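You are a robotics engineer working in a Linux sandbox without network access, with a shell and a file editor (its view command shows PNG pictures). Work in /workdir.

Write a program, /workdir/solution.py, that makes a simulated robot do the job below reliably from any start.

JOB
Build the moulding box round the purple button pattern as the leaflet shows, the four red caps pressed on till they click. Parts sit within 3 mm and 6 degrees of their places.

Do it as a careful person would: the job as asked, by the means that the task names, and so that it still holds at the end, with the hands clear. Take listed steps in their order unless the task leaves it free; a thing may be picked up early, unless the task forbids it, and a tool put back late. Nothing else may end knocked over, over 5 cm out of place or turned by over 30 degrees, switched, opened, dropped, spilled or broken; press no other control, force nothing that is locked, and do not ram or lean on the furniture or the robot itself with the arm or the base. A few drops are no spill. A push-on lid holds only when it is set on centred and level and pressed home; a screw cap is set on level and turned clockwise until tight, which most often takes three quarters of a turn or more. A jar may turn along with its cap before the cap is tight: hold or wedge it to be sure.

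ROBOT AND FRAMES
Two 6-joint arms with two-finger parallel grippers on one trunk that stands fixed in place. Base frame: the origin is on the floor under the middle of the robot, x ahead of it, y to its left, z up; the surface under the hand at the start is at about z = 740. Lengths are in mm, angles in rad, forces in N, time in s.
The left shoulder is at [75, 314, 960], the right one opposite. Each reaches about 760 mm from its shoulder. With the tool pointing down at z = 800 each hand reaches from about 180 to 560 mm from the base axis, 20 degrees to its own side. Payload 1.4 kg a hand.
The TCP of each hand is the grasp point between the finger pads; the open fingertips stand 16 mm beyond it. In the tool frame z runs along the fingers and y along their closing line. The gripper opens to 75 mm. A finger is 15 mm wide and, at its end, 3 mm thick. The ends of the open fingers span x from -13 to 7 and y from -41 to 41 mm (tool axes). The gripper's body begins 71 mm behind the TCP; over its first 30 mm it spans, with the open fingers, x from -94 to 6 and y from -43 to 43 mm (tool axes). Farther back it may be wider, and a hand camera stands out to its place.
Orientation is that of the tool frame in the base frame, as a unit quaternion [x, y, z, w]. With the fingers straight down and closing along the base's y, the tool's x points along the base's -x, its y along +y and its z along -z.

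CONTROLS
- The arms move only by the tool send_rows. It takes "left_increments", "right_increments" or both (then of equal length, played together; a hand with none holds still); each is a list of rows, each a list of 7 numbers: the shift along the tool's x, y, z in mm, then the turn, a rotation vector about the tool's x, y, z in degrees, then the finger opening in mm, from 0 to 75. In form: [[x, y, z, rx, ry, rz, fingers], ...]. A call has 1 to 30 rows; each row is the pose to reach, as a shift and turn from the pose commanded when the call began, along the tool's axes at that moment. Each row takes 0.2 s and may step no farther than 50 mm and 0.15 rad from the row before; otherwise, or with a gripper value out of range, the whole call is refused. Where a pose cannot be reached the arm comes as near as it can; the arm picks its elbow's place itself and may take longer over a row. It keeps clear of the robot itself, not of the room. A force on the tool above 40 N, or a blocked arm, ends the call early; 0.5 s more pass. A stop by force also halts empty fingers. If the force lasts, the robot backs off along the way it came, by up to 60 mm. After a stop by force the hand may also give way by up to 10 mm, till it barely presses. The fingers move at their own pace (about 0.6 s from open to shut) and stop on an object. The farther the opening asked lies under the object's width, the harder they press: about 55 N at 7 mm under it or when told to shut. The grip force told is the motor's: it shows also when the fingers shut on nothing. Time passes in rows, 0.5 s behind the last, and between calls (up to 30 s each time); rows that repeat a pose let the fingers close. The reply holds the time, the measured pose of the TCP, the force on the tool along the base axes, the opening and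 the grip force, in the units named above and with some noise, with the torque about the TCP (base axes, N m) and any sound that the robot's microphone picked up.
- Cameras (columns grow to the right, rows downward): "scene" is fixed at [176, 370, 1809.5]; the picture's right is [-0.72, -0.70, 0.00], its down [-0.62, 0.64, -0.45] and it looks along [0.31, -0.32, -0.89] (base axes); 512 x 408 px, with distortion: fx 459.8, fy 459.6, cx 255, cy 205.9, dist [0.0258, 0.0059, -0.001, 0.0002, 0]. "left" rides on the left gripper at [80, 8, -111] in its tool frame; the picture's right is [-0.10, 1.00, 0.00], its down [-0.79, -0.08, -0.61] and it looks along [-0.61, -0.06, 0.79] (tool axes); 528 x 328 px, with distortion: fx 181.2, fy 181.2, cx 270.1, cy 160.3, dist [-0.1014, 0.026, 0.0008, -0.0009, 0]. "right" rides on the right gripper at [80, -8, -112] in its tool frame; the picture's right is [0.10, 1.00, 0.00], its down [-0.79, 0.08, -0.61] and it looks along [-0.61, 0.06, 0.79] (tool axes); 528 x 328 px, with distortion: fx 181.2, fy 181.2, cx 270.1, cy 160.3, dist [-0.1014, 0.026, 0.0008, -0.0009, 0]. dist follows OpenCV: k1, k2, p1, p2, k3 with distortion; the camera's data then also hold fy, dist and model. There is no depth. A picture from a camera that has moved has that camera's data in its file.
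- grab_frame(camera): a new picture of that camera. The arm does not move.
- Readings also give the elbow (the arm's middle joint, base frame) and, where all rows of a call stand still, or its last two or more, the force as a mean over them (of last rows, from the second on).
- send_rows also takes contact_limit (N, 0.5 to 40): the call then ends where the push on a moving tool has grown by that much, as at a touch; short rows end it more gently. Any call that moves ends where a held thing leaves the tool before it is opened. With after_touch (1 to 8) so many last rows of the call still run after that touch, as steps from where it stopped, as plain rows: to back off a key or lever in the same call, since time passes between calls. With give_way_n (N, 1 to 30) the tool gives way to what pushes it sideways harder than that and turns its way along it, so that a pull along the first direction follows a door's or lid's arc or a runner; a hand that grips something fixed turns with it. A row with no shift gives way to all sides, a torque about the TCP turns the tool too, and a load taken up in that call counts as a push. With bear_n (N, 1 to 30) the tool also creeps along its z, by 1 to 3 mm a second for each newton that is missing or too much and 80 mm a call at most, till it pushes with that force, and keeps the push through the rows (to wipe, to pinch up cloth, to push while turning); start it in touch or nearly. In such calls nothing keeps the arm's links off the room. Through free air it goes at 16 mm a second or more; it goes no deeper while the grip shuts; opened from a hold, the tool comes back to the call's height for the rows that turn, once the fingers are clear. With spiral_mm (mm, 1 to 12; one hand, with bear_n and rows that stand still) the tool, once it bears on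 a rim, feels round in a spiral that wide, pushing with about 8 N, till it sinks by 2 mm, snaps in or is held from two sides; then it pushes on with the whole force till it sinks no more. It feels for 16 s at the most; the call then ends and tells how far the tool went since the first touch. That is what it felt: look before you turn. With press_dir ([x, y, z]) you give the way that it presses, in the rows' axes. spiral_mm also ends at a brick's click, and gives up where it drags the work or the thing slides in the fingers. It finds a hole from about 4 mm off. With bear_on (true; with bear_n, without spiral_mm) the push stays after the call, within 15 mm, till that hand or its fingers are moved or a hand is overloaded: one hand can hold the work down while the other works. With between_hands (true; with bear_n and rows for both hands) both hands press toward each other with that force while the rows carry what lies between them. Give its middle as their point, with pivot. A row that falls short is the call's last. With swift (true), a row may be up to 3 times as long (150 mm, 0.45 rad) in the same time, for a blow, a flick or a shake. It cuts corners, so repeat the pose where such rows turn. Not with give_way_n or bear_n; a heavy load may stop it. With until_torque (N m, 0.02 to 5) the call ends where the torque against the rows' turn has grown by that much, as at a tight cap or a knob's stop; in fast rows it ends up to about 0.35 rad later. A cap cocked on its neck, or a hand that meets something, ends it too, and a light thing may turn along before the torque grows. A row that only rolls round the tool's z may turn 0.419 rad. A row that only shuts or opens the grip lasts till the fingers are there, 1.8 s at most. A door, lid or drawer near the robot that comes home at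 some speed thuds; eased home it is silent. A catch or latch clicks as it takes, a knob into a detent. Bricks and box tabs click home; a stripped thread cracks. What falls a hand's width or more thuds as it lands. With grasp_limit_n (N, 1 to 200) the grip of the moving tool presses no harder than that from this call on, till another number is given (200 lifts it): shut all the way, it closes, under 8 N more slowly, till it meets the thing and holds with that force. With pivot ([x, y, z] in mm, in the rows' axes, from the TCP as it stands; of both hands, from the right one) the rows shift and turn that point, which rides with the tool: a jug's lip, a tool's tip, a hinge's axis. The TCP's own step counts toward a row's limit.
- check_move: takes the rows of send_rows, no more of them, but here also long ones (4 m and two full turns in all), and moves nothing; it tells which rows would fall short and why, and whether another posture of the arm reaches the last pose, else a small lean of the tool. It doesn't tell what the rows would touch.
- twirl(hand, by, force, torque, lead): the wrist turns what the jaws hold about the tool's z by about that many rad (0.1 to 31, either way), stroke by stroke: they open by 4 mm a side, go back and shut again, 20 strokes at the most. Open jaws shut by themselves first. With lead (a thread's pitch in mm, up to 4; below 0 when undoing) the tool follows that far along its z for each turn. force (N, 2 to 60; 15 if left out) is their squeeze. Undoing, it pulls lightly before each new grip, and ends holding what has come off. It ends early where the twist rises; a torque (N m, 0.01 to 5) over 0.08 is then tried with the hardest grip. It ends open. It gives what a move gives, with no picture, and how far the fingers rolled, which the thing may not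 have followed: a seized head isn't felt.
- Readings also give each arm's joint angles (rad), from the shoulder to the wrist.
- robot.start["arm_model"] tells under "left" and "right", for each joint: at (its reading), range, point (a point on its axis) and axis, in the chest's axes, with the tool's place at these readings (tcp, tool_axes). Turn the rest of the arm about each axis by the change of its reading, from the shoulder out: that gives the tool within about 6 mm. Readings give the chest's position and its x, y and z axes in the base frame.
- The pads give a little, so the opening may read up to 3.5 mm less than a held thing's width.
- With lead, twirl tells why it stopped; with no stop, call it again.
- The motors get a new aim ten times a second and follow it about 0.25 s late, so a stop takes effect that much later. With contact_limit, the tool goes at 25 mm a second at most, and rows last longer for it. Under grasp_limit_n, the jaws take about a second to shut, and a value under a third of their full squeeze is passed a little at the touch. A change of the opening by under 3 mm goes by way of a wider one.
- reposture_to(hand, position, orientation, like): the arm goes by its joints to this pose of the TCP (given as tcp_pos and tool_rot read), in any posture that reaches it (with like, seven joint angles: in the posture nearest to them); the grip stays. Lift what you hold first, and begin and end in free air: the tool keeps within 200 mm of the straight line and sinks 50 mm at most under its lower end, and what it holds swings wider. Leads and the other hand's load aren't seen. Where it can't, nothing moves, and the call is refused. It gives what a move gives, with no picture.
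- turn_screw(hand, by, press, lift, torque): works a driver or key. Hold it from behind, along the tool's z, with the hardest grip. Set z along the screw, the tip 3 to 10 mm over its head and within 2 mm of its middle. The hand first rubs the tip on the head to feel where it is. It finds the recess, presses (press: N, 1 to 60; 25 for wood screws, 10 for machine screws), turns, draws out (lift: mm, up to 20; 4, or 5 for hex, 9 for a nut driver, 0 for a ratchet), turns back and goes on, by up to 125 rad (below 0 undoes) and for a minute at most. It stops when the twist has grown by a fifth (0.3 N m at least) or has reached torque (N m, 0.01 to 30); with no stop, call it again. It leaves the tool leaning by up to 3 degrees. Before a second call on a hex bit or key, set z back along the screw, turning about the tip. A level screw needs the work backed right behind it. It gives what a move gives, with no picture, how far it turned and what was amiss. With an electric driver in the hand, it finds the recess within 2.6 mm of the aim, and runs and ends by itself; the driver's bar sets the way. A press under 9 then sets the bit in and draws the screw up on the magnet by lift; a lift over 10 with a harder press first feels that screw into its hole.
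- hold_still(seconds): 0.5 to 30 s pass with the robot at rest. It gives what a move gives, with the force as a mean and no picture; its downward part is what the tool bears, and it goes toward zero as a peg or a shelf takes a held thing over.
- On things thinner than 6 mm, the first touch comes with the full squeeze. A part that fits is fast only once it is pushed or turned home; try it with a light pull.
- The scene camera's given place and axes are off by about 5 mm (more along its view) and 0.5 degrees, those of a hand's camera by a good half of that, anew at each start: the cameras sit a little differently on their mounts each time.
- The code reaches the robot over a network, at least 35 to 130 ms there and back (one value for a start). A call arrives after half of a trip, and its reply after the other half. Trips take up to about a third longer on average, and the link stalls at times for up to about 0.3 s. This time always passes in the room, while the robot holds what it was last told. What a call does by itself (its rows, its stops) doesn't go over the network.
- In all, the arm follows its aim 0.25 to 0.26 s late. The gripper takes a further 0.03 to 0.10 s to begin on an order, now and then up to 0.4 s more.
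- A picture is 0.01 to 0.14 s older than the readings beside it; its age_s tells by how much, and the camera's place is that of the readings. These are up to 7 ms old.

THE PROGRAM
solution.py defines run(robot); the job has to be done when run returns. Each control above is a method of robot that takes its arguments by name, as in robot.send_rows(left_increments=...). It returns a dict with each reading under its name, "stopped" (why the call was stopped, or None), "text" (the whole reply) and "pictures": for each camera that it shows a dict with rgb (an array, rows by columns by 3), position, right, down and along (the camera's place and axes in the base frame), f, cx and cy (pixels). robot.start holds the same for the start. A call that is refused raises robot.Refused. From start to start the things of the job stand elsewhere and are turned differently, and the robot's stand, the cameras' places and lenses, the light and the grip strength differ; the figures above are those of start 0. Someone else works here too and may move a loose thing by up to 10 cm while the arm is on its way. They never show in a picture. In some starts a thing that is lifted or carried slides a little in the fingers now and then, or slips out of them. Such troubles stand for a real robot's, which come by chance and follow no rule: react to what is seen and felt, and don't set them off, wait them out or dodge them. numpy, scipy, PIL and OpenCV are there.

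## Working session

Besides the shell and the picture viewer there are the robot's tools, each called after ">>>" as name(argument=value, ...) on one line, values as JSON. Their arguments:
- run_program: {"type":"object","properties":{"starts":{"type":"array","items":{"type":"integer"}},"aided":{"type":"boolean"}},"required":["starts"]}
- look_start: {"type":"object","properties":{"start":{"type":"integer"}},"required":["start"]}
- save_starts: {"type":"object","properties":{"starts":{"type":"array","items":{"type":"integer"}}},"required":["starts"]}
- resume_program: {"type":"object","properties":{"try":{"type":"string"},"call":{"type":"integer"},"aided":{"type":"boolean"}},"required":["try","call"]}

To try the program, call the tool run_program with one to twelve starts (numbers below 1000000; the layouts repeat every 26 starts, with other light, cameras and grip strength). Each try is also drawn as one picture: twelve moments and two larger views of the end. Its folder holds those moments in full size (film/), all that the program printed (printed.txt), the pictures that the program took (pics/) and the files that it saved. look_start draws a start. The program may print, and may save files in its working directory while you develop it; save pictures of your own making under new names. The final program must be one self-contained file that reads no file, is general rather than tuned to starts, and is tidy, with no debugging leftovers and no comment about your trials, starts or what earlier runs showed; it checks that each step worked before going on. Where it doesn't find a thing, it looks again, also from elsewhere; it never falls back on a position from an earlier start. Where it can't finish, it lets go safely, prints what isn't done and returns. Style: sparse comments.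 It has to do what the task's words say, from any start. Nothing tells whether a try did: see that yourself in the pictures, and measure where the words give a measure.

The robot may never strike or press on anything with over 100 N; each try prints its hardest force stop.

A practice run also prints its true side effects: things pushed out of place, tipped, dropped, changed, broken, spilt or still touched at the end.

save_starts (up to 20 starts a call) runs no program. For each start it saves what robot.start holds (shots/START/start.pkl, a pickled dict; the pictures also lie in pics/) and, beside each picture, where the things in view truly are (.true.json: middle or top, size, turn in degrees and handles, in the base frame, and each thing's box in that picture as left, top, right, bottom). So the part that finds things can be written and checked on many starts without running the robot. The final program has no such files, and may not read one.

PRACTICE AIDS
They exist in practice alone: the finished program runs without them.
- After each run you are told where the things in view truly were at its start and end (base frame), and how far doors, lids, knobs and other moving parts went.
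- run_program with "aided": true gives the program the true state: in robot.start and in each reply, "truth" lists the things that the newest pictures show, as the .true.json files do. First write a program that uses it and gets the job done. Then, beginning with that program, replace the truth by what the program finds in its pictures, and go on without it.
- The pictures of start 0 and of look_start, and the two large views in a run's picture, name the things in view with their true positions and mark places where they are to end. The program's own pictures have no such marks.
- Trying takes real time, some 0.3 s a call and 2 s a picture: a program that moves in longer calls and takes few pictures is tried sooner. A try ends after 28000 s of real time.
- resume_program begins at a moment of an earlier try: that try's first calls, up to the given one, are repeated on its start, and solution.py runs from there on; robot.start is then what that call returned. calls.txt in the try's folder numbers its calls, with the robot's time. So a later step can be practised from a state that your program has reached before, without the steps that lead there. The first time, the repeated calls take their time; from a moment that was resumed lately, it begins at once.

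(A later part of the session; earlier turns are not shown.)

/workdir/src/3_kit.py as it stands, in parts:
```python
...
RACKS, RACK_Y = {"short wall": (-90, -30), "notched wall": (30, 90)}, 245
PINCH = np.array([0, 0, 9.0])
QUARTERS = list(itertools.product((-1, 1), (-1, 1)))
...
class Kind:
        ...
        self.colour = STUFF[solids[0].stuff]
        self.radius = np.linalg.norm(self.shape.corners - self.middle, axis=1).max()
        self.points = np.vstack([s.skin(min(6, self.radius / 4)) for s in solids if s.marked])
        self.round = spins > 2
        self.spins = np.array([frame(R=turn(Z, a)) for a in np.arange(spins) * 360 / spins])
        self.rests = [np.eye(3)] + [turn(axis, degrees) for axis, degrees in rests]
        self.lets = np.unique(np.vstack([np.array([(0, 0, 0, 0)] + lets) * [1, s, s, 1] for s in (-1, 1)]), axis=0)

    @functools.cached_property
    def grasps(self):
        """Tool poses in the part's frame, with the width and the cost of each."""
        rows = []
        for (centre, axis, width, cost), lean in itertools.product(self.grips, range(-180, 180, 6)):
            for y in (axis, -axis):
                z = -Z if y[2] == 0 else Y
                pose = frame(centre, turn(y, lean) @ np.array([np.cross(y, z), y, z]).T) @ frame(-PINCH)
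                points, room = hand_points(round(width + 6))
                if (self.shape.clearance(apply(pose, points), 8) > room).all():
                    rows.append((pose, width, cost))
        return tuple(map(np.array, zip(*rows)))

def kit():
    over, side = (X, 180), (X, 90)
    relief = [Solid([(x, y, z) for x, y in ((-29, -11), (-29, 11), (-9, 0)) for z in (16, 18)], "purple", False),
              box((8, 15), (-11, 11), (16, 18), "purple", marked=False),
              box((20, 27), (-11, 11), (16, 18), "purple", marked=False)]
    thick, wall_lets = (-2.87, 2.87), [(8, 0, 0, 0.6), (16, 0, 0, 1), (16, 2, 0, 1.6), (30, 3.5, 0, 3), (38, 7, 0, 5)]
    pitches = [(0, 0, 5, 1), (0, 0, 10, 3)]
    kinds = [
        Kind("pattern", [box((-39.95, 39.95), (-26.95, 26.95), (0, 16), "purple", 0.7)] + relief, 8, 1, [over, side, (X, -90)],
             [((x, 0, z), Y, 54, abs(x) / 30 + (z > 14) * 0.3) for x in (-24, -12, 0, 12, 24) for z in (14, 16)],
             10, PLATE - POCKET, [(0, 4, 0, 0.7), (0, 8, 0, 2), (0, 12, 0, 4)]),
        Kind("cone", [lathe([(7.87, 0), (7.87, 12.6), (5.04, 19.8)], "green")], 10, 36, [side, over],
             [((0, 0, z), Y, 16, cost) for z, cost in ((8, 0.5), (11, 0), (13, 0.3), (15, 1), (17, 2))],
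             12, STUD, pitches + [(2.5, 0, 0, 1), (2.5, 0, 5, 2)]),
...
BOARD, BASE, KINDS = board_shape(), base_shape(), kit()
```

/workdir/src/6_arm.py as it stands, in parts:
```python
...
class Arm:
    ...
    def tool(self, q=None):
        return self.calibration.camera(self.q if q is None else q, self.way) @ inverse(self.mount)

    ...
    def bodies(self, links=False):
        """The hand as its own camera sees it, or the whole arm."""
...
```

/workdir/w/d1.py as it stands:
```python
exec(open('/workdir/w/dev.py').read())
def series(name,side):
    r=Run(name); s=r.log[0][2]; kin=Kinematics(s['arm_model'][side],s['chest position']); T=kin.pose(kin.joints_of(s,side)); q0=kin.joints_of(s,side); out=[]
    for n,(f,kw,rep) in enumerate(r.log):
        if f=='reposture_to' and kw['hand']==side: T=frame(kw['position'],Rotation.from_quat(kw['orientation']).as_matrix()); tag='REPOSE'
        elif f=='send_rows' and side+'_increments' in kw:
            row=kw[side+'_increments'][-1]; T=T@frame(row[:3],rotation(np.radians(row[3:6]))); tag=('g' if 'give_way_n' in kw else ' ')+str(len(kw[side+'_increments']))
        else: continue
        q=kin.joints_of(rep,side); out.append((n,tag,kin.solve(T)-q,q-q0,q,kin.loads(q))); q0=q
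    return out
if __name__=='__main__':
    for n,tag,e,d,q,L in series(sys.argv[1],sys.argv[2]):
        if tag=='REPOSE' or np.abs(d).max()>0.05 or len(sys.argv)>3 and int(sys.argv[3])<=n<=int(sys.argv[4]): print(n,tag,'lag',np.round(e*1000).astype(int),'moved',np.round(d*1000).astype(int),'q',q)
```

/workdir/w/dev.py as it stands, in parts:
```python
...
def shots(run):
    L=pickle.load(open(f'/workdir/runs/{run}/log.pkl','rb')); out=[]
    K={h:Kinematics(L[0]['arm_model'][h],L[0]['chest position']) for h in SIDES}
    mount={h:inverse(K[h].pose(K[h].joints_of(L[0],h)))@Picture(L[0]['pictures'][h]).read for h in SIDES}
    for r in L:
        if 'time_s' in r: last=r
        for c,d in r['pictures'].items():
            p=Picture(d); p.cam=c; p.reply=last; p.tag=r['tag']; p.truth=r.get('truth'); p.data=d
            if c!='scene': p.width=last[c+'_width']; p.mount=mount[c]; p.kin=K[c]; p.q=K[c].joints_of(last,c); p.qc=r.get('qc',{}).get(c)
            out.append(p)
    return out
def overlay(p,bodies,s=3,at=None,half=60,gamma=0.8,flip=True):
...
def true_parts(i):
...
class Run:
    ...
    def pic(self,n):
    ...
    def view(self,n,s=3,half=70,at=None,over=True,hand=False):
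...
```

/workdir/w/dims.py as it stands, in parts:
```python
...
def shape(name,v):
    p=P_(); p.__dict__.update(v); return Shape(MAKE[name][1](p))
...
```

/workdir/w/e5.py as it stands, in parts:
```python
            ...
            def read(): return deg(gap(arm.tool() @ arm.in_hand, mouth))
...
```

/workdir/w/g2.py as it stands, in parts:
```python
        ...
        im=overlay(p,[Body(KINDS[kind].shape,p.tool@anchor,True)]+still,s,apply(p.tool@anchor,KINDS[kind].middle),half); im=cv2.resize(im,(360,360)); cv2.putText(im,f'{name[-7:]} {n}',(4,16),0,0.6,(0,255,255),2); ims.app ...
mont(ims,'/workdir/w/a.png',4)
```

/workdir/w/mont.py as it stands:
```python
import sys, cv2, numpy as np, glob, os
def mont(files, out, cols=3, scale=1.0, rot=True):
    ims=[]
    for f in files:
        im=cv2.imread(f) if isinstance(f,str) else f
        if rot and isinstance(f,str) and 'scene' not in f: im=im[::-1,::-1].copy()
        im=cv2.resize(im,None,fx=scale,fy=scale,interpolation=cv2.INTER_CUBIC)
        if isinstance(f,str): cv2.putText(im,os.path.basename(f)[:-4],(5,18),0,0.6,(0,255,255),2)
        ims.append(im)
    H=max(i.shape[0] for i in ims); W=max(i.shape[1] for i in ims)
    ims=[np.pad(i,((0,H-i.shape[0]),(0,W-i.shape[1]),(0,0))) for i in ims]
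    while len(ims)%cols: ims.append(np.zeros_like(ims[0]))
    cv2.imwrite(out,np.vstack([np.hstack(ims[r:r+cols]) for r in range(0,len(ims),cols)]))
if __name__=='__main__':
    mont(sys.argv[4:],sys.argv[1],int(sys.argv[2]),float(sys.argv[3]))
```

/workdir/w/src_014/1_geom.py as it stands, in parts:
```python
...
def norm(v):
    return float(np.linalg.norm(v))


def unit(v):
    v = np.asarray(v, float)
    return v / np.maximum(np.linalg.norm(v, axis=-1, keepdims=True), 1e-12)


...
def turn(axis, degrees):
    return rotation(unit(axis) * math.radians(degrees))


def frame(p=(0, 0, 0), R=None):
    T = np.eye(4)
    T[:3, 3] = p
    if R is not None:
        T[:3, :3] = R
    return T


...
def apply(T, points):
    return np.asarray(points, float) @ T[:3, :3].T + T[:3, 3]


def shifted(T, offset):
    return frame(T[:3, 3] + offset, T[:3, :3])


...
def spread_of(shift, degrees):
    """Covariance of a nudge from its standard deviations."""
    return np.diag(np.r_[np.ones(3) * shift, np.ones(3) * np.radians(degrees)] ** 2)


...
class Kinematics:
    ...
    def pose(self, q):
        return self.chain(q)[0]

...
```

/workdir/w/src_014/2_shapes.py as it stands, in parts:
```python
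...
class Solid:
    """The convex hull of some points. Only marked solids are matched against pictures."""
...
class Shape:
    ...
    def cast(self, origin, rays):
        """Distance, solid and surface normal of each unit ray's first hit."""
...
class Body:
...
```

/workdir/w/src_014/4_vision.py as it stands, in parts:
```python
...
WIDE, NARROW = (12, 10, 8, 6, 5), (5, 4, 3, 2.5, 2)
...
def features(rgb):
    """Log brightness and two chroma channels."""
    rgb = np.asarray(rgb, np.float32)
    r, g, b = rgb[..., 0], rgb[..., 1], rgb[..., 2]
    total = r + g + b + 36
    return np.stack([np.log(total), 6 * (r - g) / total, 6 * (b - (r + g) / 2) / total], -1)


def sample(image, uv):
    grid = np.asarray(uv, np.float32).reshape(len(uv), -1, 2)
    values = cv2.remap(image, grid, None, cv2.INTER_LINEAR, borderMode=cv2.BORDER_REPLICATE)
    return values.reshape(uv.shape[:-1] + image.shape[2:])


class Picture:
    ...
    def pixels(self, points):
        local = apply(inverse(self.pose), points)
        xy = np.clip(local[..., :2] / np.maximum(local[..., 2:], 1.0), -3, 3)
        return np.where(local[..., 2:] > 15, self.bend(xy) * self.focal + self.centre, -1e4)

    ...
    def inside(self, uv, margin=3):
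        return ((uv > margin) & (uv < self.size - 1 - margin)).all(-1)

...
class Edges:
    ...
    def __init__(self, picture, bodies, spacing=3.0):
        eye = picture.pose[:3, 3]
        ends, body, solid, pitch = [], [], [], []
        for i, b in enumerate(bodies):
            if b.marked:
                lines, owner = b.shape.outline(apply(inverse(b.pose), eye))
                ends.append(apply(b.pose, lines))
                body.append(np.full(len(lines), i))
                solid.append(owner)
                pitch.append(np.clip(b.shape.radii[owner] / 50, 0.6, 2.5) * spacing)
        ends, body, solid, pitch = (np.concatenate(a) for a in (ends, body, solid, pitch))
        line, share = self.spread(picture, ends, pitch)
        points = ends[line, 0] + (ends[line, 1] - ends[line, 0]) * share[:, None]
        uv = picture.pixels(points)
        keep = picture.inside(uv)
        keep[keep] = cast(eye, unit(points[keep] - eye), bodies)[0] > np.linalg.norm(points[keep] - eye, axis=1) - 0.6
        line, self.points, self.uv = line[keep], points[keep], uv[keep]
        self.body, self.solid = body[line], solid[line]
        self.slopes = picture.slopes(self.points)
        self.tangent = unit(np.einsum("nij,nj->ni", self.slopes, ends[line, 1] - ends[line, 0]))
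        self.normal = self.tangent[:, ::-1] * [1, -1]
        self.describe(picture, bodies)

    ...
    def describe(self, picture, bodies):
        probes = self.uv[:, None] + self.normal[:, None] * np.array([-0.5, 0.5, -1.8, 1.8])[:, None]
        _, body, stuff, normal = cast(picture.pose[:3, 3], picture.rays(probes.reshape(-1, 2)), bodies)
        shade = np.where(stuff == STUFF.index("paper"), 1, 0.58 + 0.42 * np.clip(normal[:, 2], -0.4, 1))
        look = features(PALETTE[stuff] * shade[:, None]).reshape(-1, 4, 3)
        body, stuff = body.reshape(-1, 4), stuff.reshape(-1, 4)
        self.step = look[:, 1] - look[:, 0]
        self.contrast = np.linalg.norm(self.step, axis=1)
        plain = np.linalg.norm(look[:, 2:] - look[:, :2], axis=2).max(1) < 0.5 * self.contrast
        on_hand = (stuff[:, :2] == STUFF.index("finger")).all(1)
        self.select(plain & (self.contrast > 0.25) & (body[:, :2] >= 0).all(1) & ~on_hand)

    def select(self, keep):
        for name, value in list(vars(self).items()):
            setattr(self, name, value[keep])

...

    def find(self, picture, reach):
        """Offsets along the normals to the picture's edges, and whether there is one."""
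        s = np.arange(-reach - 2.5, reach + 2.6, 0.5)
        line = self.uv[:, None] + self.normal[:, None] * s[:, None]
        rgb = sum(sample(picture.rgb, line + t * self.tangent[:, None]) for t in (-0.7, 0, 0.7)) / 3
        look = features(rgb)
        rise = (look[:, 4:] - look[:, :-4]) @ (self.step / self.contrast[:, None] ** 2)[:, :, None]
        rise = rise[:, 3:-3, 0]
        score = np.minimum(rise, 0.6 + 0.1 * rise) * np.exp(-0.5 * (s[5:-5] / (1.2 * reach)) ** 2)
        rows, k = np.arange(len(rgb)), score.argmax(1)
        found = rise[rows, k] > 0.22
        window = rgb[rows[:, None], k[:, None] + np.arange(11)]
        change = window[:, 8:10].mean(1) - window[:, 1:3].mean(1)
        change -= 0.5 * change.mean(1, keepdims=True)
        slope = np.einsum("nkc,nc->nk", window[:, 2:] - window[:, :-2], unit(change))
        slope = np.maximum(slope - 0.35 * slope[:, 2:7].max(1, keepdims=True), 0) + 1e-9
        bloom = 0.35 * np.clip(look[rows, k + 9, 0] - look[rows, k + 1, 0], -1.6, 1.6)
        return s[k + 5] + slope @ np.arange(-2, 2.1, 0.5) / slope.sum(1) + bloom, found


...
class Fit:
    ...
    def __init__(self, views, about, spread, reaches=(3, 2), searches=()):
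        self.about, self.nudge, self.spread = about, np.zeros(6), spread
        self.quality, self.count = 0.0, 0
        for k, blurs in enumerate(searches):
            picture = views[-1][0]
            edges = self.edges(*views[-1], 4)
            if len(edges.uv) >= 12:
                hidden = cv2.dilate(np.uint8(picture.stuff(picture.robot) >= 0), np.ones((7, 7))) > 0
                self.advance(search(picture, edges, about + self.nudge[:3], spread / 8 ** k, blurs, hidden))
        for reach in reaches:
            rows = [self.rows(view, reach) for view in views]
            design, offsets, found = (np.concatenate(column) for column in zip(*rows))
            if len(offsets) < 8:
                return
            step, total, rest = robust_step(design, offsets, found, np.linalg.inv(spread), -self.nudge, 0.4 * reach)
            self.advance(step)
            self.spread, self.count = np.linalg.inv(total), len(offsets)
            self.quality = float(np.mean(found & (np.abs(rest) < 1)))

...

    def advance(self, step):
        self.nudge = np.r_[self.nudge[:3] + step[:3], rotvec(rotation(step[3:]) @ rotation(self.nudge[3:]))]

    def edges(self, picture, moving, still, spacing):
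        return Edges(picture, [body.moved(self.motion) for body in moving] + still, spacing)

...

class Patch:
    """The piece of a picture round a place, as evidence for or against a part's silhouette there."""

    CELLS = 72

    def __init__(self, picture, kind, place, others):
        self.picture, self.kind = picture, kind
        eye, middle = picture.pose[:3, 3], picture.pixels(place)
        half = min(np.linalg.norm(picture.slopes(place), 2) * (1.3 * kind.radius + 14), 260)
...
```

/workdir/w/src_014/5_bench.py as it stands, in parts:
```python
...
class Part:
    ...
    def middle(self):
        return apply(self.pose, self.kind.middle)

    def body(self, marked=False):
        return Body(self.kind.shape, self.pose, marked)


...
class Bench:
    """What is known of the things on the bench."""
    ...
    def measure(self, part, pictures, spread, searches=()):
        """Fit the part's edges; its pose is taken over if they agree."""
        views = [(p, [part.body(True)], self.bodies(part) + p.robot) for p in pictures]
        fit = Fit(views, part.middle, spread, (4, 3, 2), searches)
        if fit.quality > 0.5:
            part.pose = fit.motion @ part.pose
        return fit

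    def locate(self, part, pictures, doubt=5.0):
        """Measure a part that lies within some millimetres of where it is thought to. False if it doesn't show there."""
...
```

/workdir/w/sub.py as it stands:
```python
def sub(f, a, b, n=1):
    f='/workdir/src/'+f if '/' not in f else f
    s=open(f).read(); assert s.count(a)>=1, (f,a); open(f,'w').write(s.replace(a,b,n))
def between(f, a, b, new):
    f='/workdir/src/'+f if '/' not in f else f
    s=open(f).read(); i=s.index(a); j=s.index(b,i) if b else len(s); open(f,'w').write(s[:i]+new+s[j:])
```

```bash
cd /workdir; grep TEXT runs/017_start5/trace.txt | cut -c1-250; python3 w/d1.py 017_start5 left | head -30
```

```text
[97 183s] TEXT stopped in row 5 (left hand): the arm was blocked; the commanded pose is now the measured one
[99 186s] TEXT stopped in row 6 (left hand): the arm was blocked; the commanded pose is now the measured one
[101 189s] TEXT stopped in row 7 (left hand): the arm was blocked; the commanded pose is now the measured one
[396 588s] TEXT heard: snap
[526 750s] TEXT heard: snap
1  10 lag [-10  18 -20  16 -18   9] moved [-291   56  -84   16  -15  309] q [-0.91  0.15  1.69  1.31  1.57 -0.29]
2 REPOSE lag [-5 -5 -1 -1 -4 -5] moved [ 1  0  0 -4  3 -1] q [-0.9   0.15  1.69  1.31  1.57 -0.29]
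6  28 lag [  9  22 -26 -12  19  13] moved [1555  405 -569 -172  155  747] q [0.65 0.56 1.12 1.14 1.73 0.45]
8  10 lag [ -7  28  19 -29 -21 -17] moved [-498   53  148 -217 -164 -419] q [0.15 0.61 1.27 0.92 1.57 0.04]
10  9 lag [  3 -29   5  27   4  10] moved [ 356 -275  364   86   -4    7] q [0.51 0.33 1.63 1.01 1.56 0.04]
12  9 lag [ -6 -29  12 -17  15  -3] moved [-462  -63   76  -15   11    3] q [0.05 0.27 1.71 0.99 1.57 0.04]
14  14 lag [ -8 -23 -16  20 -15 -11] moved [-955 -129  -23  318   15 -347] q [-0.91  0.14  1.68  1.31  1.59 -0.3 ]
25  30 lag [ -9  23 -20 -30  21   9] moved [1790  669 -385 -754  451  942] q [0.88 0.81 1.3  0.55 2.04 0.64]
26  11 lag [  6  32  14 -22  21  10] moved [ 174  122   -2 -188   49   99] q [1.06 0.93 1.3  0.37 2.09 0.74]
28 g4 lag [  9  33   5 -12   0 -11] moved [  3  44  31 -77   0 -21] q [1.06 0.98 1.33 0.29 2.09 0.72]
35  6 lag [  1 -33 -39  34   0   0] moved [ -1 -68   0  65   0  -1] q [1.05 0.91 1.33 0.35 2.08 0.72]
37  23 lag [ -3  35   7 -17 -15 -11] moved [-625   19 -258   59 -468 -637] q [0.43 0.93 1.07 0.41 1.61 0.08]
51 g5 lag [  1 -44 -17  17   0  -1] moved [  0 -16 -34  54   0   0] q [0.43 0.96 1.03 0.42 1.59 0.06]
63 g5 lag [  0 -44 -17  19   1   0] moved [  0 -16 -34  50   0   0] q [0.43 0.96 1.02 0.42 1.6  0.07]
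64 g4 lag [  0  30  17 -25  22  15] moved [ -1 -17  63 -34  14  18] q [0.43 0.95 1.09 0.38 1.61 0.08]
70 g4 lag [  3 -11   9 -17   6  -1] moved [  2 -24  59 -55   9   1] q [0.43 0.92 1.15 0.32 1.61 0.08]
71 g4 lag [ 4 -7  2 -8  3  0] moved [  5 -26  56 -63   9   0] q [0.43 0.89 1.2  0.26 1.62 0.07]
72 g4 lag [ 4 -9  2 -7  5  4] moved [  1 -16  49 -58   5   0] q [0.44 0.88 1.25 0.2  1.62 0.08]
73 g4 lag [ 4 -8  1 -6  6  3] moved [  1 -16  44 -51   2   1] q [0.44 0.86 1.3  0.15 1.63 0.08]
98 REPOSE lag [-1 -3 -3  1  1 -1] moved [ 0 -1  1 -2  0  1] q [ 0.44  0.84  1.45 -0.08  1.63  0.07]
100 REPOSE lag [ 0 -3 -1  1  1 -2] moved [-1 -1 -1 -2  0  1] q [ 0.44  0.84  1.46 -0.09  1.63  0.07]
102 REPOSE lag [ 0 -2 -2  0 -1 -1] moved [-1 -1  0 -1  2  1] q [ 0.44  0.84  1.47 -0.1   1.63  0.07]
106 g6 lag [  0 -39 -16  19   1   0] moved [  0 -71 -52 120   0  -1] q [0.44 0.77 1.41 0.02 1.63 0.07]
108  30 lag [ -7 -25  17  21 -19 -12] moved [-1348  -623   271  1286   -60  -374] q [-0.91  0.15  1.69  1.31  1.57 -0.3 ]
545  28 lag [  7  31 -31 -14  21  15] moved [1552  418 -571 -159  143  773] q [0.64 0.56 1.11 1.15 1.72 0.47]
547  10 lag [ -7  28  11 -19 -19 -13] moved [-484   55  158 -240 -138 -436] q [0.16 0.62 1.27 0.91 1.58 0.04]
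549  9 lag [  5 -30  18  15 -20  10] moved [ 346 -281  344  113  -12   11] q [0.5  0.34 1.62 1.02 1.57 0.05]
551  9 lag [-13 -35  21 -21  11 -17] moved [-449  -55   77  -28   15   -2] q [0.06 0.28 1.69 0.99 1.58 0.04]
553  15 lag [ -9 -25 -14  18 -20 -16] moved [-963 -137  -10  317   -8 -342] q [-0.91  0.15  1.68  1.31  1.57 -0.3 ]
```

```bash
cd /workdir; cat > w/o1.py <<'E'
exec(open('/workdir/w/dev.py').read())
RELIEF = [[(-29, -11), (-29, 11), (-9, 0)]] + [[(x, -11), (x, 11), (x + 7, 11), (x + 7, -11)] for x in (8, 20)]
def relief_seen(picture, pose, bodies):
    ends = np.array([(a, b) for ring in RELIEF for a, b in zip(ring, ring[1:] + ring[:1]) if norm(np.subtract(a, b)) > 10], float)
    along = np.linspace(0.15, 0.85, 9)[:, None]
    lines = ends[:, :1] + (ends[:, 1:] - ends[:, :1]) * along
    across = unit(ends[:, 1] - ends[:, 0])[:, ::-1] * [1, -1]
    flat = lines[:, :, None] + across[:, None, None] * np.linspace(-2.5, 2.5, 9)[:, None]
    points = apply(pose, np.concatenate([flat, np.full(flat.shape[:-1] + (1,), 17.0)], -1))
    eye, middles = picture.pose[:3, 3], points[:, :, 4].reshape(-1, 3)
    shown = (cast(eye, unit(middles - eye), bodies)[0] > np.linalg.norm(middles - eye, axis=1)) & picture.inside(picture.pixels(middles))
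    light = np.median(sample(picture.features, picture.pixels(points))[..., 0], axis=1)
    s=np.linspace(-1,1,9); light = light - np.outer(light@s/(s@s),s)*0.5
    return np.sqrt(np.ptp(light, axis=1)), shown.reshape(-1, 9).mean(1) > 0.7
for name in sorted(os.listdir('/workdir/runs')):
    if name<'013': continue
    r=Run(name); i=int(name.split('start')[1]); b,parts=true_parts(i); true=[p for p in parts if p.kind.name=='pattern'][0]; row=[]
    for n in sorted(r.kept)[:16]:
        k=r.kept[n]
        if k['side'] is None or k['held']: continue
        p=r.pic(n); mine=[T for nm,T,s in k['parts'] if nm=='pattern' and T is not None and not s]
        bench=Bench(); part=Part(KINDS['pattern'],mine[0] if mine else true.pose); bench.parts=[part]
        if norm(part.middle-true.middle)>130 or not p.inside(p.pixels(part.middle),20): continue
        if not bench.locate(part,[p]): row.append(f'{n}:-'); continue
        T=part.pose if part.pose[:3,0]@true.pose[:3,0]>0 else part.pose@frame(R=turn(Z,180))
        (a,sa),(c,sc)=[relief_seen(p,U,p.robot) for U in (T,T@frame(R=turn(Z,180)))]
        ok=sa&sc
        row.append(f'{n}:{norm(p.pose[:3,3]-part.middle):.0f}mm {(a-c)[ok].sum():+.2f}({ok.sum()})')
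    print(name,' '.join(row))
E
python3 w/o1.py
```

```text
013_start11 7:330mm +0.48(7) 9:376mm +0.63(7) 11:364mm +0.36(7) 13:430mm +0.48(7) 20:355mm +0.24(7) 22:422mm +0.33(7) 27:171mm +0.43(7) 29:151mm +0.21(7)
013_start2 11:401mm +0.26(7) 20:300mm +0.52(7) 22:367mm +0.79(7) 27:168mm +0.78(7) 31:150mm +0.60(7)
014_start10 11:290mm +0.07(7) 13:289mm +0.39(5) 17:340mm +0.58(7) 21:470mm +0.08(7) 23:601mm -0.17(7) 27:170mm +0.72(7) 30:153mm +0.55(7)
014_start11 7:330mm +0.46(7) 9:377mm +0.59(7) 11:364mm +0.34(7) 13:430mm +0.47(7) 20:355mm +0.22(7) 22:423mm +0.32(7) 27:170mm +0.58(7) 29:151mm +0.30(7)
014_start2 11:402mm +0.28(7) 20:300mm +0.45(7) 22:367mm +0.74(7) 27:- 29:168mm +0.65(7) 32:148mm +0.80(7)
014_start20 11:310mm +0.67(7) 13:362mm +0.84(7) 20:399mm +0.07(7) 27:168mm +0.91(7) 30:151mm +0.74(7)
015_start10 11:290mm +0.18(7) 13:289mm +0.51(5) 17:340mm +0.54(7) 21:470mm -0.10(7) 23:599mm -0.19(7) 28:320mm +0.00(0) 30:305mm +0.00(0)
015_start11 7:329mm +0.39(7) 9:376mm +0.70(7) 11:363mm +0.38(7) 13:429mm +0.41(7) 20:355mm +0.25(7) 22:421mm +0.42(7) 27:220mm +0.44(7) 37:220mm +0.49(7) 46:220mm +0.49(7) 55:220mm +0.50(7) 64:220mm +0.53(7) 72:226mm +0.49(7) 82:225mm +0.47(7) 91:224mm +0.39(7)
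015_start13 11:304mm +0.69(7) 13:357mm +0.85(7) 16:344mm +0.30(7) 20:420mm +0.25(7) 27:166mm +0.69(7) 29:147mm +0.77(7)
015_start14 11:300mm +0.20(7) 13:356mm +0.43(7) 16:326mm +1.01(7) 20:408mm +0.46(7)
015_start16 11:351mm +0.72(7) 16:288mm +0.39(7) 20:326mm +0.28(7) 22:422mm +0.29(7)
015_start17 7:344mm +0.59(7) 11:298mm +0.31(7) 13:300mm +0.67(7) 16:414mm +0.44(7) 20:487mm +0.23(7) 22:608mm +0.54(7)
015_start2 11:402mm +0.32(7) 20:300mm +0.53(7) 22:366mm +0.69(7) 26:286mm +0.57(7) 28:270mm +0.70(7)
015_start20 11:310mm +0.60(7) 13:362mm +0.80(7) 20:399mm +0.13(7)
015_start21 7:462mm +0.84(7) 11:542mm +0.56(7) 20:298mm +0.70(7) 22:299mm +0.31(7)
015_start3 7:312mm +0.58(5) 11:340mm +0.42(7) 13:417mm +0.42(7) 20:343mm +0.52(7)
015_start5 7:314mm +0.55(7) 11:340mm +0.46(7) 13:411mm +0.26(7) 16:326mm +0.50(7) 20:367mm +0.41(7) 22:441mm +0.41(7) 32:71mm +2.45(7)
015_start9 7:474mm +0.30(7) 11:560mm -0.02(7) 20:307mm +0.34(7) 22:296mm +0.30(7) 26:159mm +0.61(7) 31:149mm +0.75(7)
016_start11 
017_start10 11:288mm +0.03(7) 13:290mm +0.43(5) 17:340mm +0.66(7) 21:470mm -0.04(7) 23:598mm -0.33(7) 28:- 30:-
017_start11 7:329mm +0.36(7) 9:376mm +0.56(7) 11:362mm +0.29(7) 13:428mm +0.50(7) 20:354mm +0.16(7) 22:420mm +0.36(7)
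017_start13 11:303mm +0.83(7) 13:356mm +0.81(7) 16:343mm +0.38(7) 20:419mm +0.21(7) 27:163mm +0.74(7) 30:145mm +0.79(7)
017_start14 11:298mm +0.11(7) 13:355mm +0.34(7) 16:325mm +0.79(7) 20:407mm +0.38(7)
017_start16 11:350mm +0.89(7) 16:287mm +0.38(7) 20:327mm +0.18(7) 22:420mm +0.32(7)
017_start17 7:343mm +0.62(7) 11:297mm +0.32(7) 13:302mm +0.90(7) 16:412mm +0.38(7) 20:488mm +0.23(7) 22:609mm +0.48(7)
017_start2 11:400mm +0.38(7) 20:300mm +0.60(7) 22:365mm +0.72(7)
017_start20 11:308mm +0.55(7) 13:362mm +0.73(7) 20:398mm +0.18(7)
017_start21 7:461mm +0.79(7) 11:541mm +0.54(7) 20:299mm +0.90(7) 22:298mm +0.23(7)
017_start3 7:312mm +0.57(5) 11:340mm +0.38(7) 13:416mm +0.56(7) 20:341mm +0.69(7)
017_start5 7:314mm +0.45(7) 11:340mm +0.29(7) 13:408mm +0.29(7) 16:325mm +0.55(7) 20:367mm +0.27(7) 22:440mm +0.57(7) 27:206mm +0.76(7) 30:199mm +0.35(7)
017_start9 7:473mm +0.20(7) 11:559mm -0.04(7) 20:307mm +0.37(7) 22:293mm +0.37(7) 26:- 28:157mm +0.62(7) 30:150mm +0.63(7)
```

```bash
cd /workdir; grep -E "(locate|again) .*" runs/01[4-7]*/trace.txt | awk '{q=($3=="again")?$4:(($5=="wall")?$6:$5); if (q<0.72) print}' | cut -c1-150; python3 - <<'E'
exec(open('/workdir/w/dev.py').read())
for i in range(26):
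    b,P=true_parts(i); print(i,[(p.middle.round().tolist(),p.tilt) for p in P if p.kind.name=='pin'], [(p.middle.round().tolist(),p.tilt) for p in P if 'wall' in p.kind.name and (p.tilt or abs(p.middle[1]-245)>1)])
E
```

```text
runs/014_start2/trace.txt:[286 434s]   again 0.70 555 [-0.2  -0.82 -0.07  0.04  0.57 -0.06] [ 29.35 244.38  22.94] 0.57
runs/014_start2/trace.txt:[288 436s]   again 0.67 559 [-0.3   0.86 -0.1  -0.22  0.53 -0.37] [ 29.3  245.6   22.91] 0.57
runs/014_start2/trace.txt:[1232 1697s] locate cap 0.48 176 [-0.01  0.02  0.03 -0.37 -0.08 -0.27]
runs/014_start2/trace.txt:[1235 1704s] locate cap 0.50 78 [ 9.59  6.64 -0.13  0.3  -0.36 -1.86]
runs/014_start2/trace.txt:[1249 1730s] locate cap 0.65 181 [-0.7  -2.46  0.45  0.16  3.17 10.53]
runs/014_start2/trace.txt:[1249 1730s]   again 0.66 181 [ 0.24 -0.24 -0.55 -0.51  4.36  0.44] [ -68.89 -179.08   13.44] 85.61
runs/014_start2/trace.txt:[1258 1742s] locate cap 0.69 164 [ 0.94  0.71 -0.53 -0.45  1.73  6.93]
runs/014_start2/trace.txt:[1267 1754s] locate cap 0.67 154 [ 2.43  1.31 -0.61  0.01 -0.03  0.5 ]
runs/014_start2/trace.txt:[1276 1767s] locate cap 0.70 152 [ 1.1   0.81 -0.6   0.27 -0.15  4.03]
runs/014_start2/trace.txt:[1471 2001s] locate bridge 0.40 735 [ 1.57 -4.7   1.82 -1.03  3.56  2.37]
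runs/014_start2/trace.txt:[1500 2069s] locate bridge 0.61 761 [ 3.64 -0.44 -0.08 -0.07  0.07 -1.25]
runs/014_start2/trace.txt:[1500 2069s]   again 0.61 789 [ 0.01 -0.   -1.11 -0.01 -0.05  0.01] [  74.65 -318.54    8.84] 2.17
runs/014_start20/trace.txt:[310 435s] locate notched wall 0.70 394 [ 0.23 -2.15 -1.19  0.19  0.24  0.45]
runs/014_start20/trace.txt:[1103 1414s] locate cap 0.49 92 [-1.79 -1.16  0.55 -0.09 -2.55 -2.57]
runs/015_start14/trace.txt:[29 72s] locate short wall 0.70 215 [-1.47  0.29 -0.29  0.46 -0.34  1.93]
runs/015_start14/trace.txt:[31 74s] locate short wall 0.69 190 [-0.42 -0.53 -0.34  0.36 -0.04  0.66]
runs/015_start20/trace.txt:[76 157s] locate cap 0.69 175 [ 0.11 -0.5   0.82 -0.84 -0.2  -0.05]
runs/015_start20/trace.txt:[76 157s]   again 0.64 173 [ 0.82  1.25  0.06  0.03 -0.04  1.24] [ -79.34 -130.9     7.07] 0.05
runs/015_start20/trace.txt:[85 169s] locate cap 0.56 174 [ 0.5   0.71  0.27 -0.59 -0.94  0.53]
runs/015_start20/trace.txt:[85 169s]   again 0.60 172 [ 0.24  0.39  0.02 -0.01 -0.08 -0.49] [ -78.59 -129.79    7.03] 0.08
runs/015_start20/trace.txt:[94 181s] locate cap 0.56 171 [ 0.54  0.59  0.18 -0.21 -0.97 -0.43]
runs/015_start20/trace.txt:[94 181s]   again 0.56 172 [ 0.15  0.25  0.02  0.03 -0.08 -0.32] [ -77.91 -128.95    7.03] 0.08
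runs/015_start20/trace.txt:[107 207s] locate cap 0.68 169 [ 2.    1.16  0.04  1.7  -0.42 -0.14]
runs/015_start20/trace.txt:[107 207s]   again 0.66 169 [ 0.07 -0.08  0.03  0.11  0.02 -0.31] [ -75.42 -127.96    7.04] 0.12
runs/015_start20/trace.txt:[116 219s] locate cap 0.66 158 [-0.53 -0.37  0.18  0.79  0.36  0.44]
runs/015_start20/trace.txt:[116 219s]   again 0.68 158 [-1.46 -0.66  0.05  0.08  0.03  0.08] [ -77.4  -128.98    7.06] 0.09
runs/015_start20/trace.txt:[125 230s] locate cap 0.67 169 [ 1.98  1.16  0.09  1.68 -0.21 -0.2 ]
runs/015_start20/trace.txt:[125 230s]   again 0.67 169 [ 0.04  0.    0.05  0.13  0.04 -0.12] [ -75.38 -127.82    7.06] 0.14
runs/015_start20/trace.txt:[134 241s] locate cap 0.66 170 [ 0.12  0.01 -0.13  1.13 -0.43 -0.28]
runs/015_start20/trace.txt:[134 241s]   again 0.65 169 [ 0.18 -0.24  0.01  0.09 -0.02 -0.15] [ -75.09 -128.06    7.02] 0.09
runs/015_start3/trace.txt:[210 467s] locate cap 0.00 0 [0. 0. 0. 0. 0. 0.]
runs/015_start5/trace.txt:[118 235s] locate cap 0.52 115 [ 0.84  0.11 -0.33 -0.15 -0.36  0.62]
runs/015_start5/trace.txt:[118 235s]   again 0.52 186 [-0.86 -0.1  -0.02  0.02 -0.11  1.53] [ -66.97 -173.13    6.99] 0.11
runs/015_start5/trace.txt:[126 254s] locate cap 0.59 184 [ 0.45 -4.86  0.11 -1.07  0.17  0.3 ]
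runs/015_start5/trace.txt:[126 254s]   again 0.59 184 [ 0.23 -0.05  0.02 -0.06 -0.   -0.24] [-175.7  -137.      7.03] 0.06
runs/015_start5/trace.txt:[197 410s] locate cap 0.32 79 [ 8.81 -2.05 -0.06  1.01  0.4  -0.57]
runs/017_start14/trace.txt:[30 84s] locate short wall 0.71 212 [-1.47 -0.05 -0.12 -0.42 -0.43  1.95]
runs/017_start3/trace.txt:[282 457s] locate cap 0.00 0 [0. 0. 0. 0. 0. 0.]
runs/017_start3/trace.txt:[305 515s] locate cap 0.00 0 [0. 0. 0. 0. 0. 0.]
runs/017_start3/trace.txt:[328 574s] locate cap 0.00 0 [0. 0. 0. 0. 0. 0.]
runs/017_start3/trace.txt:[351 636s] locate cap 0.00 0 [0. 0. 0. 0. 0. 0.]
runs/017_start3/trace.txt:[374 698s] locate cap 0.00 0 [0. 0. 0. 0. 0. 0.]
runs/017_start3/trace.txt:[397 761s] locate cap 0.00 0 [0. 0. 0. 0. 0. 0.]
runs/017_start5/trace.txt:[413 617s] locate cap 0.49 181 [ 0.4   0.11 -0.27 -0.28 -0.68  0.22]
runs/017_start5/trace.txt:[538 778s] locate cap 0.49 79 [ 1.34  2.58 -0.12 -0.93  0.69 -1.83]
runs/017_start5/trace.txt:[542 789s] locate cap 0.24 91 [  0.76   0.91  -0.13   0.15   1.28 -11.66]
runs/017_start5/trace.txt:[603 900s] locate cap 0.58 183 [ 0.73 -6.39  0.27  0.18  0.24  1.07]
runs/017_start5/trace.txt:[603 900s]   again 0.58 176 [ 0.15 -1.33 -0.48  0.77  0.54 -0.24] [ -48.43 -168.56   13.3 ] 89.21
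0 [([6.0, -209.0, 51.0], 0)] []
1 [([-142.0, 35.0, 51.0], 0)] []
2 [([-123.0, -350.0, 51.0], 0)] []
3 [([41.0, -257.0, 51.0], 0)] []
4 [([-216.0, -33.0, 42.0], 0)] []
5 [([97.0, -164.0, 51.0], 0)] []
6 [([9.0, -304.0, 51.0], 0)] []
7 [([144.0, -283.0, 51.0], 0)] []
8 [([-82.0, -283.0, 51.0], 0)] []
9 [([86.0, -171.0, 51.0], 0)] []
10 [([-153.0, -175.0, 51.0], 0)] []
11 [([-121.0, -364.0, 51.0], 0)] []
12 [([-177.0, -216.0, 8.0], 78)] []
13 [([22.0, -161.0, 51.0], 0)] []
14 [([-186.0, -320.0, 51.0], 0)] []
15 [([55.0, -321.0, 51.0], 0)] []
16 [([-129.0, -359.0, 51.0], 0)] []
17 [([-192.0, -121.0, 51.0], 0)] []
18 [([-123.0, -240.0, 51.0], 0)] []
19 [([102.0, -173.0, 51.0], 0)] []
20 [([-49.0, -367.0, 51.0], 0)] []
21 [([-116.0, -360.0, 51.0], 0)] []
22 [([-189.0, -324.0, 51.0], 0)] []
23 [([-114.0, -131.0, 51.0], 0)] []
24 [([-154.0, -76.0, 51.0], 0)] []
25 [([-175.0, -283.0, 51.0], 0)] []
```

```bash
cd /workdir; cat > w/v2.py <<'E'
"""v2.py run:call:kind:half ... (relocates the part and overlays it)"""
exec(open('/workdir/w/dev.py').read())
ims=[]; R={}
for a in sys.argv[1:]:
    name,n,kind,half=a.split(':'); kind=kind.replace('_',' '); half=int(half); r=R.get(name) or R.setdefault(name,Run(name)); p=r.pic(int(n))
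    bench=Bench(); bench.parts=[Part(KINDS[k],T) for k,T,s in p.k['parts'] if T is not None]
    part=min((q for q in bench.parts if q.kind.name==kind),key=lambda q:norm(q.middle-p.tool[:3,3]))
    fit=bench.measure(part,[p],spread_of((5,5,0.6),(2,2,10)),(WIDE,NARROW)); s=max(1,round(180/half))
    for over in (0,1):
        im=overlay(p,bench.bodies(part)+[Body(part.kind.shape,part.pose if over else shifted(part.pose,-999*Z),True)]+p.robot,s,part.middle,half) if over else r.view(int(n),s,half,part.middle,False)
        im=cv2.resize(im,(360,360)); cv2.putText(im,f'{name[-7:]} {n} {fit.quality:.2f}',(4,350),0,0.6,(0,255,255),2); ims.append(im)
mont(ims,'/workdir/w/a.png',4)
E
python3 w/v2.py 015_start20:85:cap:30 015_start5:118:cap:30 017_start5:413:cap:30 014_start20:1103:cap:30 014_start2:1471:bridge:90 014_start2:1500:bridge:90 014_start2:288:notched_wall:90 015_start14:31:short_wall:90
```

```text
(no output)
```

View /workdir/w/a.png

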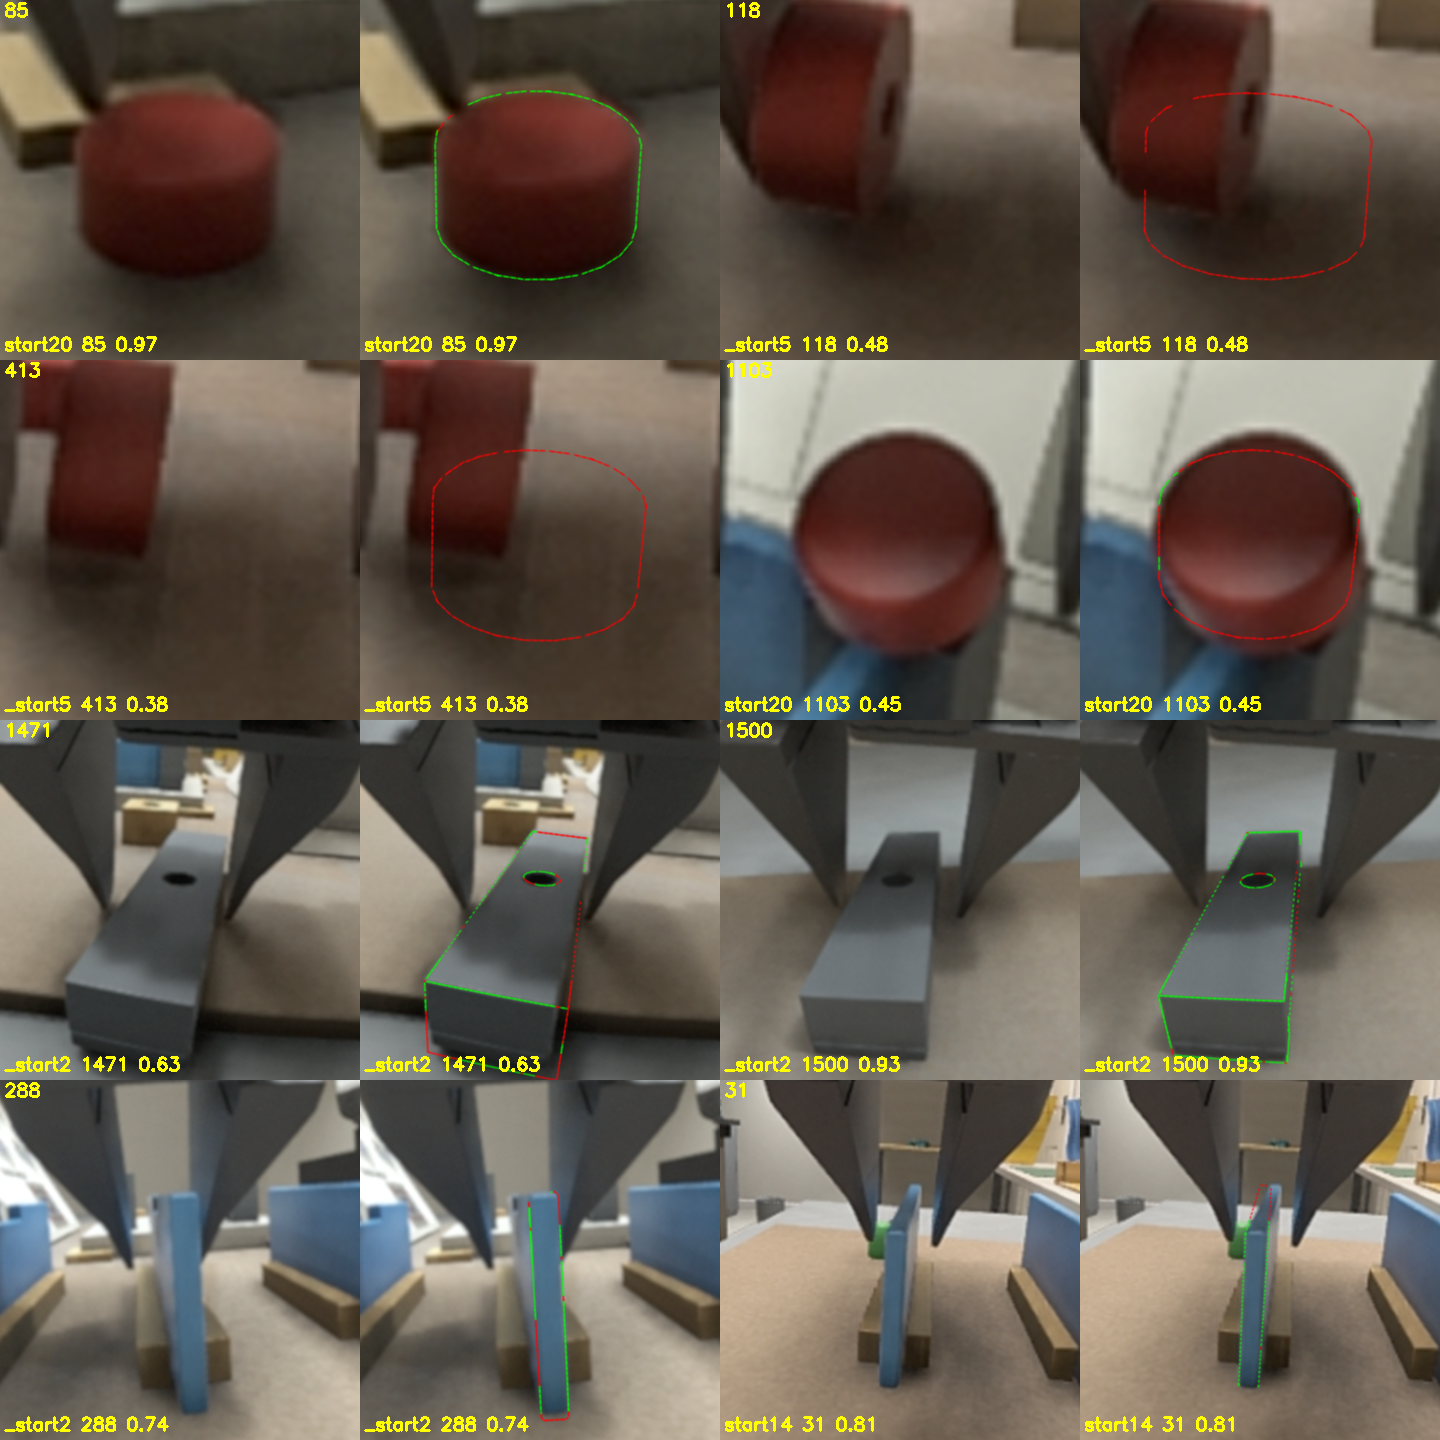

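```bash
cd /workdir; cp -r src w/src_017; cat w/sub.py; cat > w/ed.py <<'E'
exec(open('/workdir/w/sub.py').read())
V='/workdir/src/4_vision.py'
sub(V,"keep = picture.inside(uv)\n","keep = picture.inside(uv) & (np.linalg.norm(points - eye, axis=1) > 50)\n")
sub(V,"""        self.select(plain & (self.contrast > 0.25) & (body[:, :2] >= 0).all(1) & ~on_hand)
""","""        certain = (body[:, :2] >= 0).all(1) | (np.linalg.norm(self.step[:, 1:], axis=1) > 0.8)
        self.select(plain & (self.contrast > 0.25) & certain & ~on_hand)
""")
sub(V,'''    def find(self, picture, reach):
        """Offsets along the normals to the picture's edges, and whether there is one."""
        s = np.arange(-reach - 2.5, reach + 2.6, 0.5)
        line = self.uv[:, None] + self.normal[:, None] * s[:, None]
        rgb = sum(sample(picture.rgb, line + t * self.tangent[:, None]) for t in (-0.7, 0, 0.7)) / 3
''','''    def across(self, picture, offsets):
        """The picture's colours along each normal."""
        line = self.uv[:, None] + self.normal[:, None] * offsets[:, None]
        return sum(sample(picture.rgb, line + t * self.tangent[:, None]) for t in (-0.7, 0, 0.7)) / 3

    def support(self, picture):
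        """The share of the points that lie on some edge of the picture; glossy faces take on any colour."""
        if len(self.uv) < 12:
            return 0.0
        look = features(self.across(picture, np.arange(-2.5, 2.6, 0.5)))
        rise = np.linalg.norm(look[:, 4:] - look[:, :-4], axis=2)
        return float(np.mean(rise[:, 1:-1].max(1) > np.maximum(rise[:, [0, -1]].max(1), 0.12)))

    def find(self, picture, reach):
        """Offsets along the normals to the picture's edges, and whether there is one."""
        s = np.arange(-reach - 2.5, reach + 2.6, 0.5)
        rgb = self.across(picture, s)
''')
sub(V,"        self.about, self.nudge, self.spread = about, np.zeros(6), spread\n","        self.views, self.about, self.nudge, self.spread = views, about, np.zeros(6), spread\n")
sub(V,'''    def advance(self, step):''','''    @functools.cached_property
    def support(self):
        return self.edges(*self.views[-1], 2).support(self.views[-1][0])

    def advance(self, step):''')
sub(V,'''class Patch:''','''def relief_evidence(picture, pose):
    """How much better the pattern's relief shows at this pose than turned end for end."""
    ends = np.array([(a, b) for ring in RELIEF for a, b in zip(ring, ring[1:] + ring[:1]) if math.dist(a, b) > 10], float)
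    lines = ends[:, :1] + (ends[:, 1:] - ends[:, :1]) * np.linspace(0.15, 0.85, 9)[:, None]
    offsets, normals = np.linspace(-2.5, 2.5, 9), unit(ends[:, 1] - ends[:, 0])[:, ::-1] * [1, -1]
    flat = lines[:, :, None] + normals[:, None, None] * offsets[:, None]
    contrasts, shown, eye = [], True, picture.pose[:3, 3]
    for sign in (1, -1):
        points = apply(pose, np.concatenate([sign * flat, 17 + 0 * flat[..., :1]], -1))
        middles = points[:, :, 4].reshape(-1, 3)
        clear = np.isinf(cast(eye, unit(middles - eye), picture.robot)[0]) & picture.inside(picture.pixels(middles))
        shown &= clear.reshape(len(ends), -1).mean(1) > 0.7
        light = np.median(sample(picture.features, picture.pixels(points))[..., 0], axis=1)
        contrasts.append(np.sqrt(np.ptp(light - np.outer(light @ offsets, offsets) / (2 * offsets @ offsets), axis=1)))
    return (contrasts[0] - contrasts[1])[shown].sum()


class Patch:''')
K='/workdir/src/3_kit.py'
sub(K,"PINCH = np.array","RELIEF = [[(-29, -11), (-29, 11), (-9, 0)]] + [[(x, -11), (x, 11), (x + 7, 11), (x + 7, -11)] for x in (8, 20)]\nPINCH = np.array")
between(K,"    relief = [Solid(","    thick, wall_lets","    relief = [Solid([(x, y, z) for x, y in ring for z in (16, 18)], \"purple\", False) for ring in RELIEF]\n")
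E
python3 w/ed.py; sed -n '/^def kit/,/thick, wall/p' src/3_kit.py
```

```text
def sub(f, a, b, n=1):
    f='/workdir/src/'+f if '/' not in f else f
    s=open(f).read(); assert s.count(a)>=1, (f,a); open(f,'w').write(s.replace(a,b,n))
def between(f, a, b, new):
    f='/workdir/src/'+f if '/' not in f else f
    s=open(f).read(); i=s.index(a); j=s.index(b,i) if b else len(s); open(f,'w').write(s[:i]+new+s[j:])
def kit():
    over, side = (X, 180), (X, 90)
    relief = [Solid([(x, y, z) for x, y in ring for z in (16, 18)], "purple", False) for ring in RELIEF]
    thick, wall_lets = (-2.87, 2.87), [(8, 0, 0, 0.6), (16, 0, 0, 1), (16, 2, 0, 1.6), (30, 3.5, 0, 3), (38, 7, 0, 5)]
```

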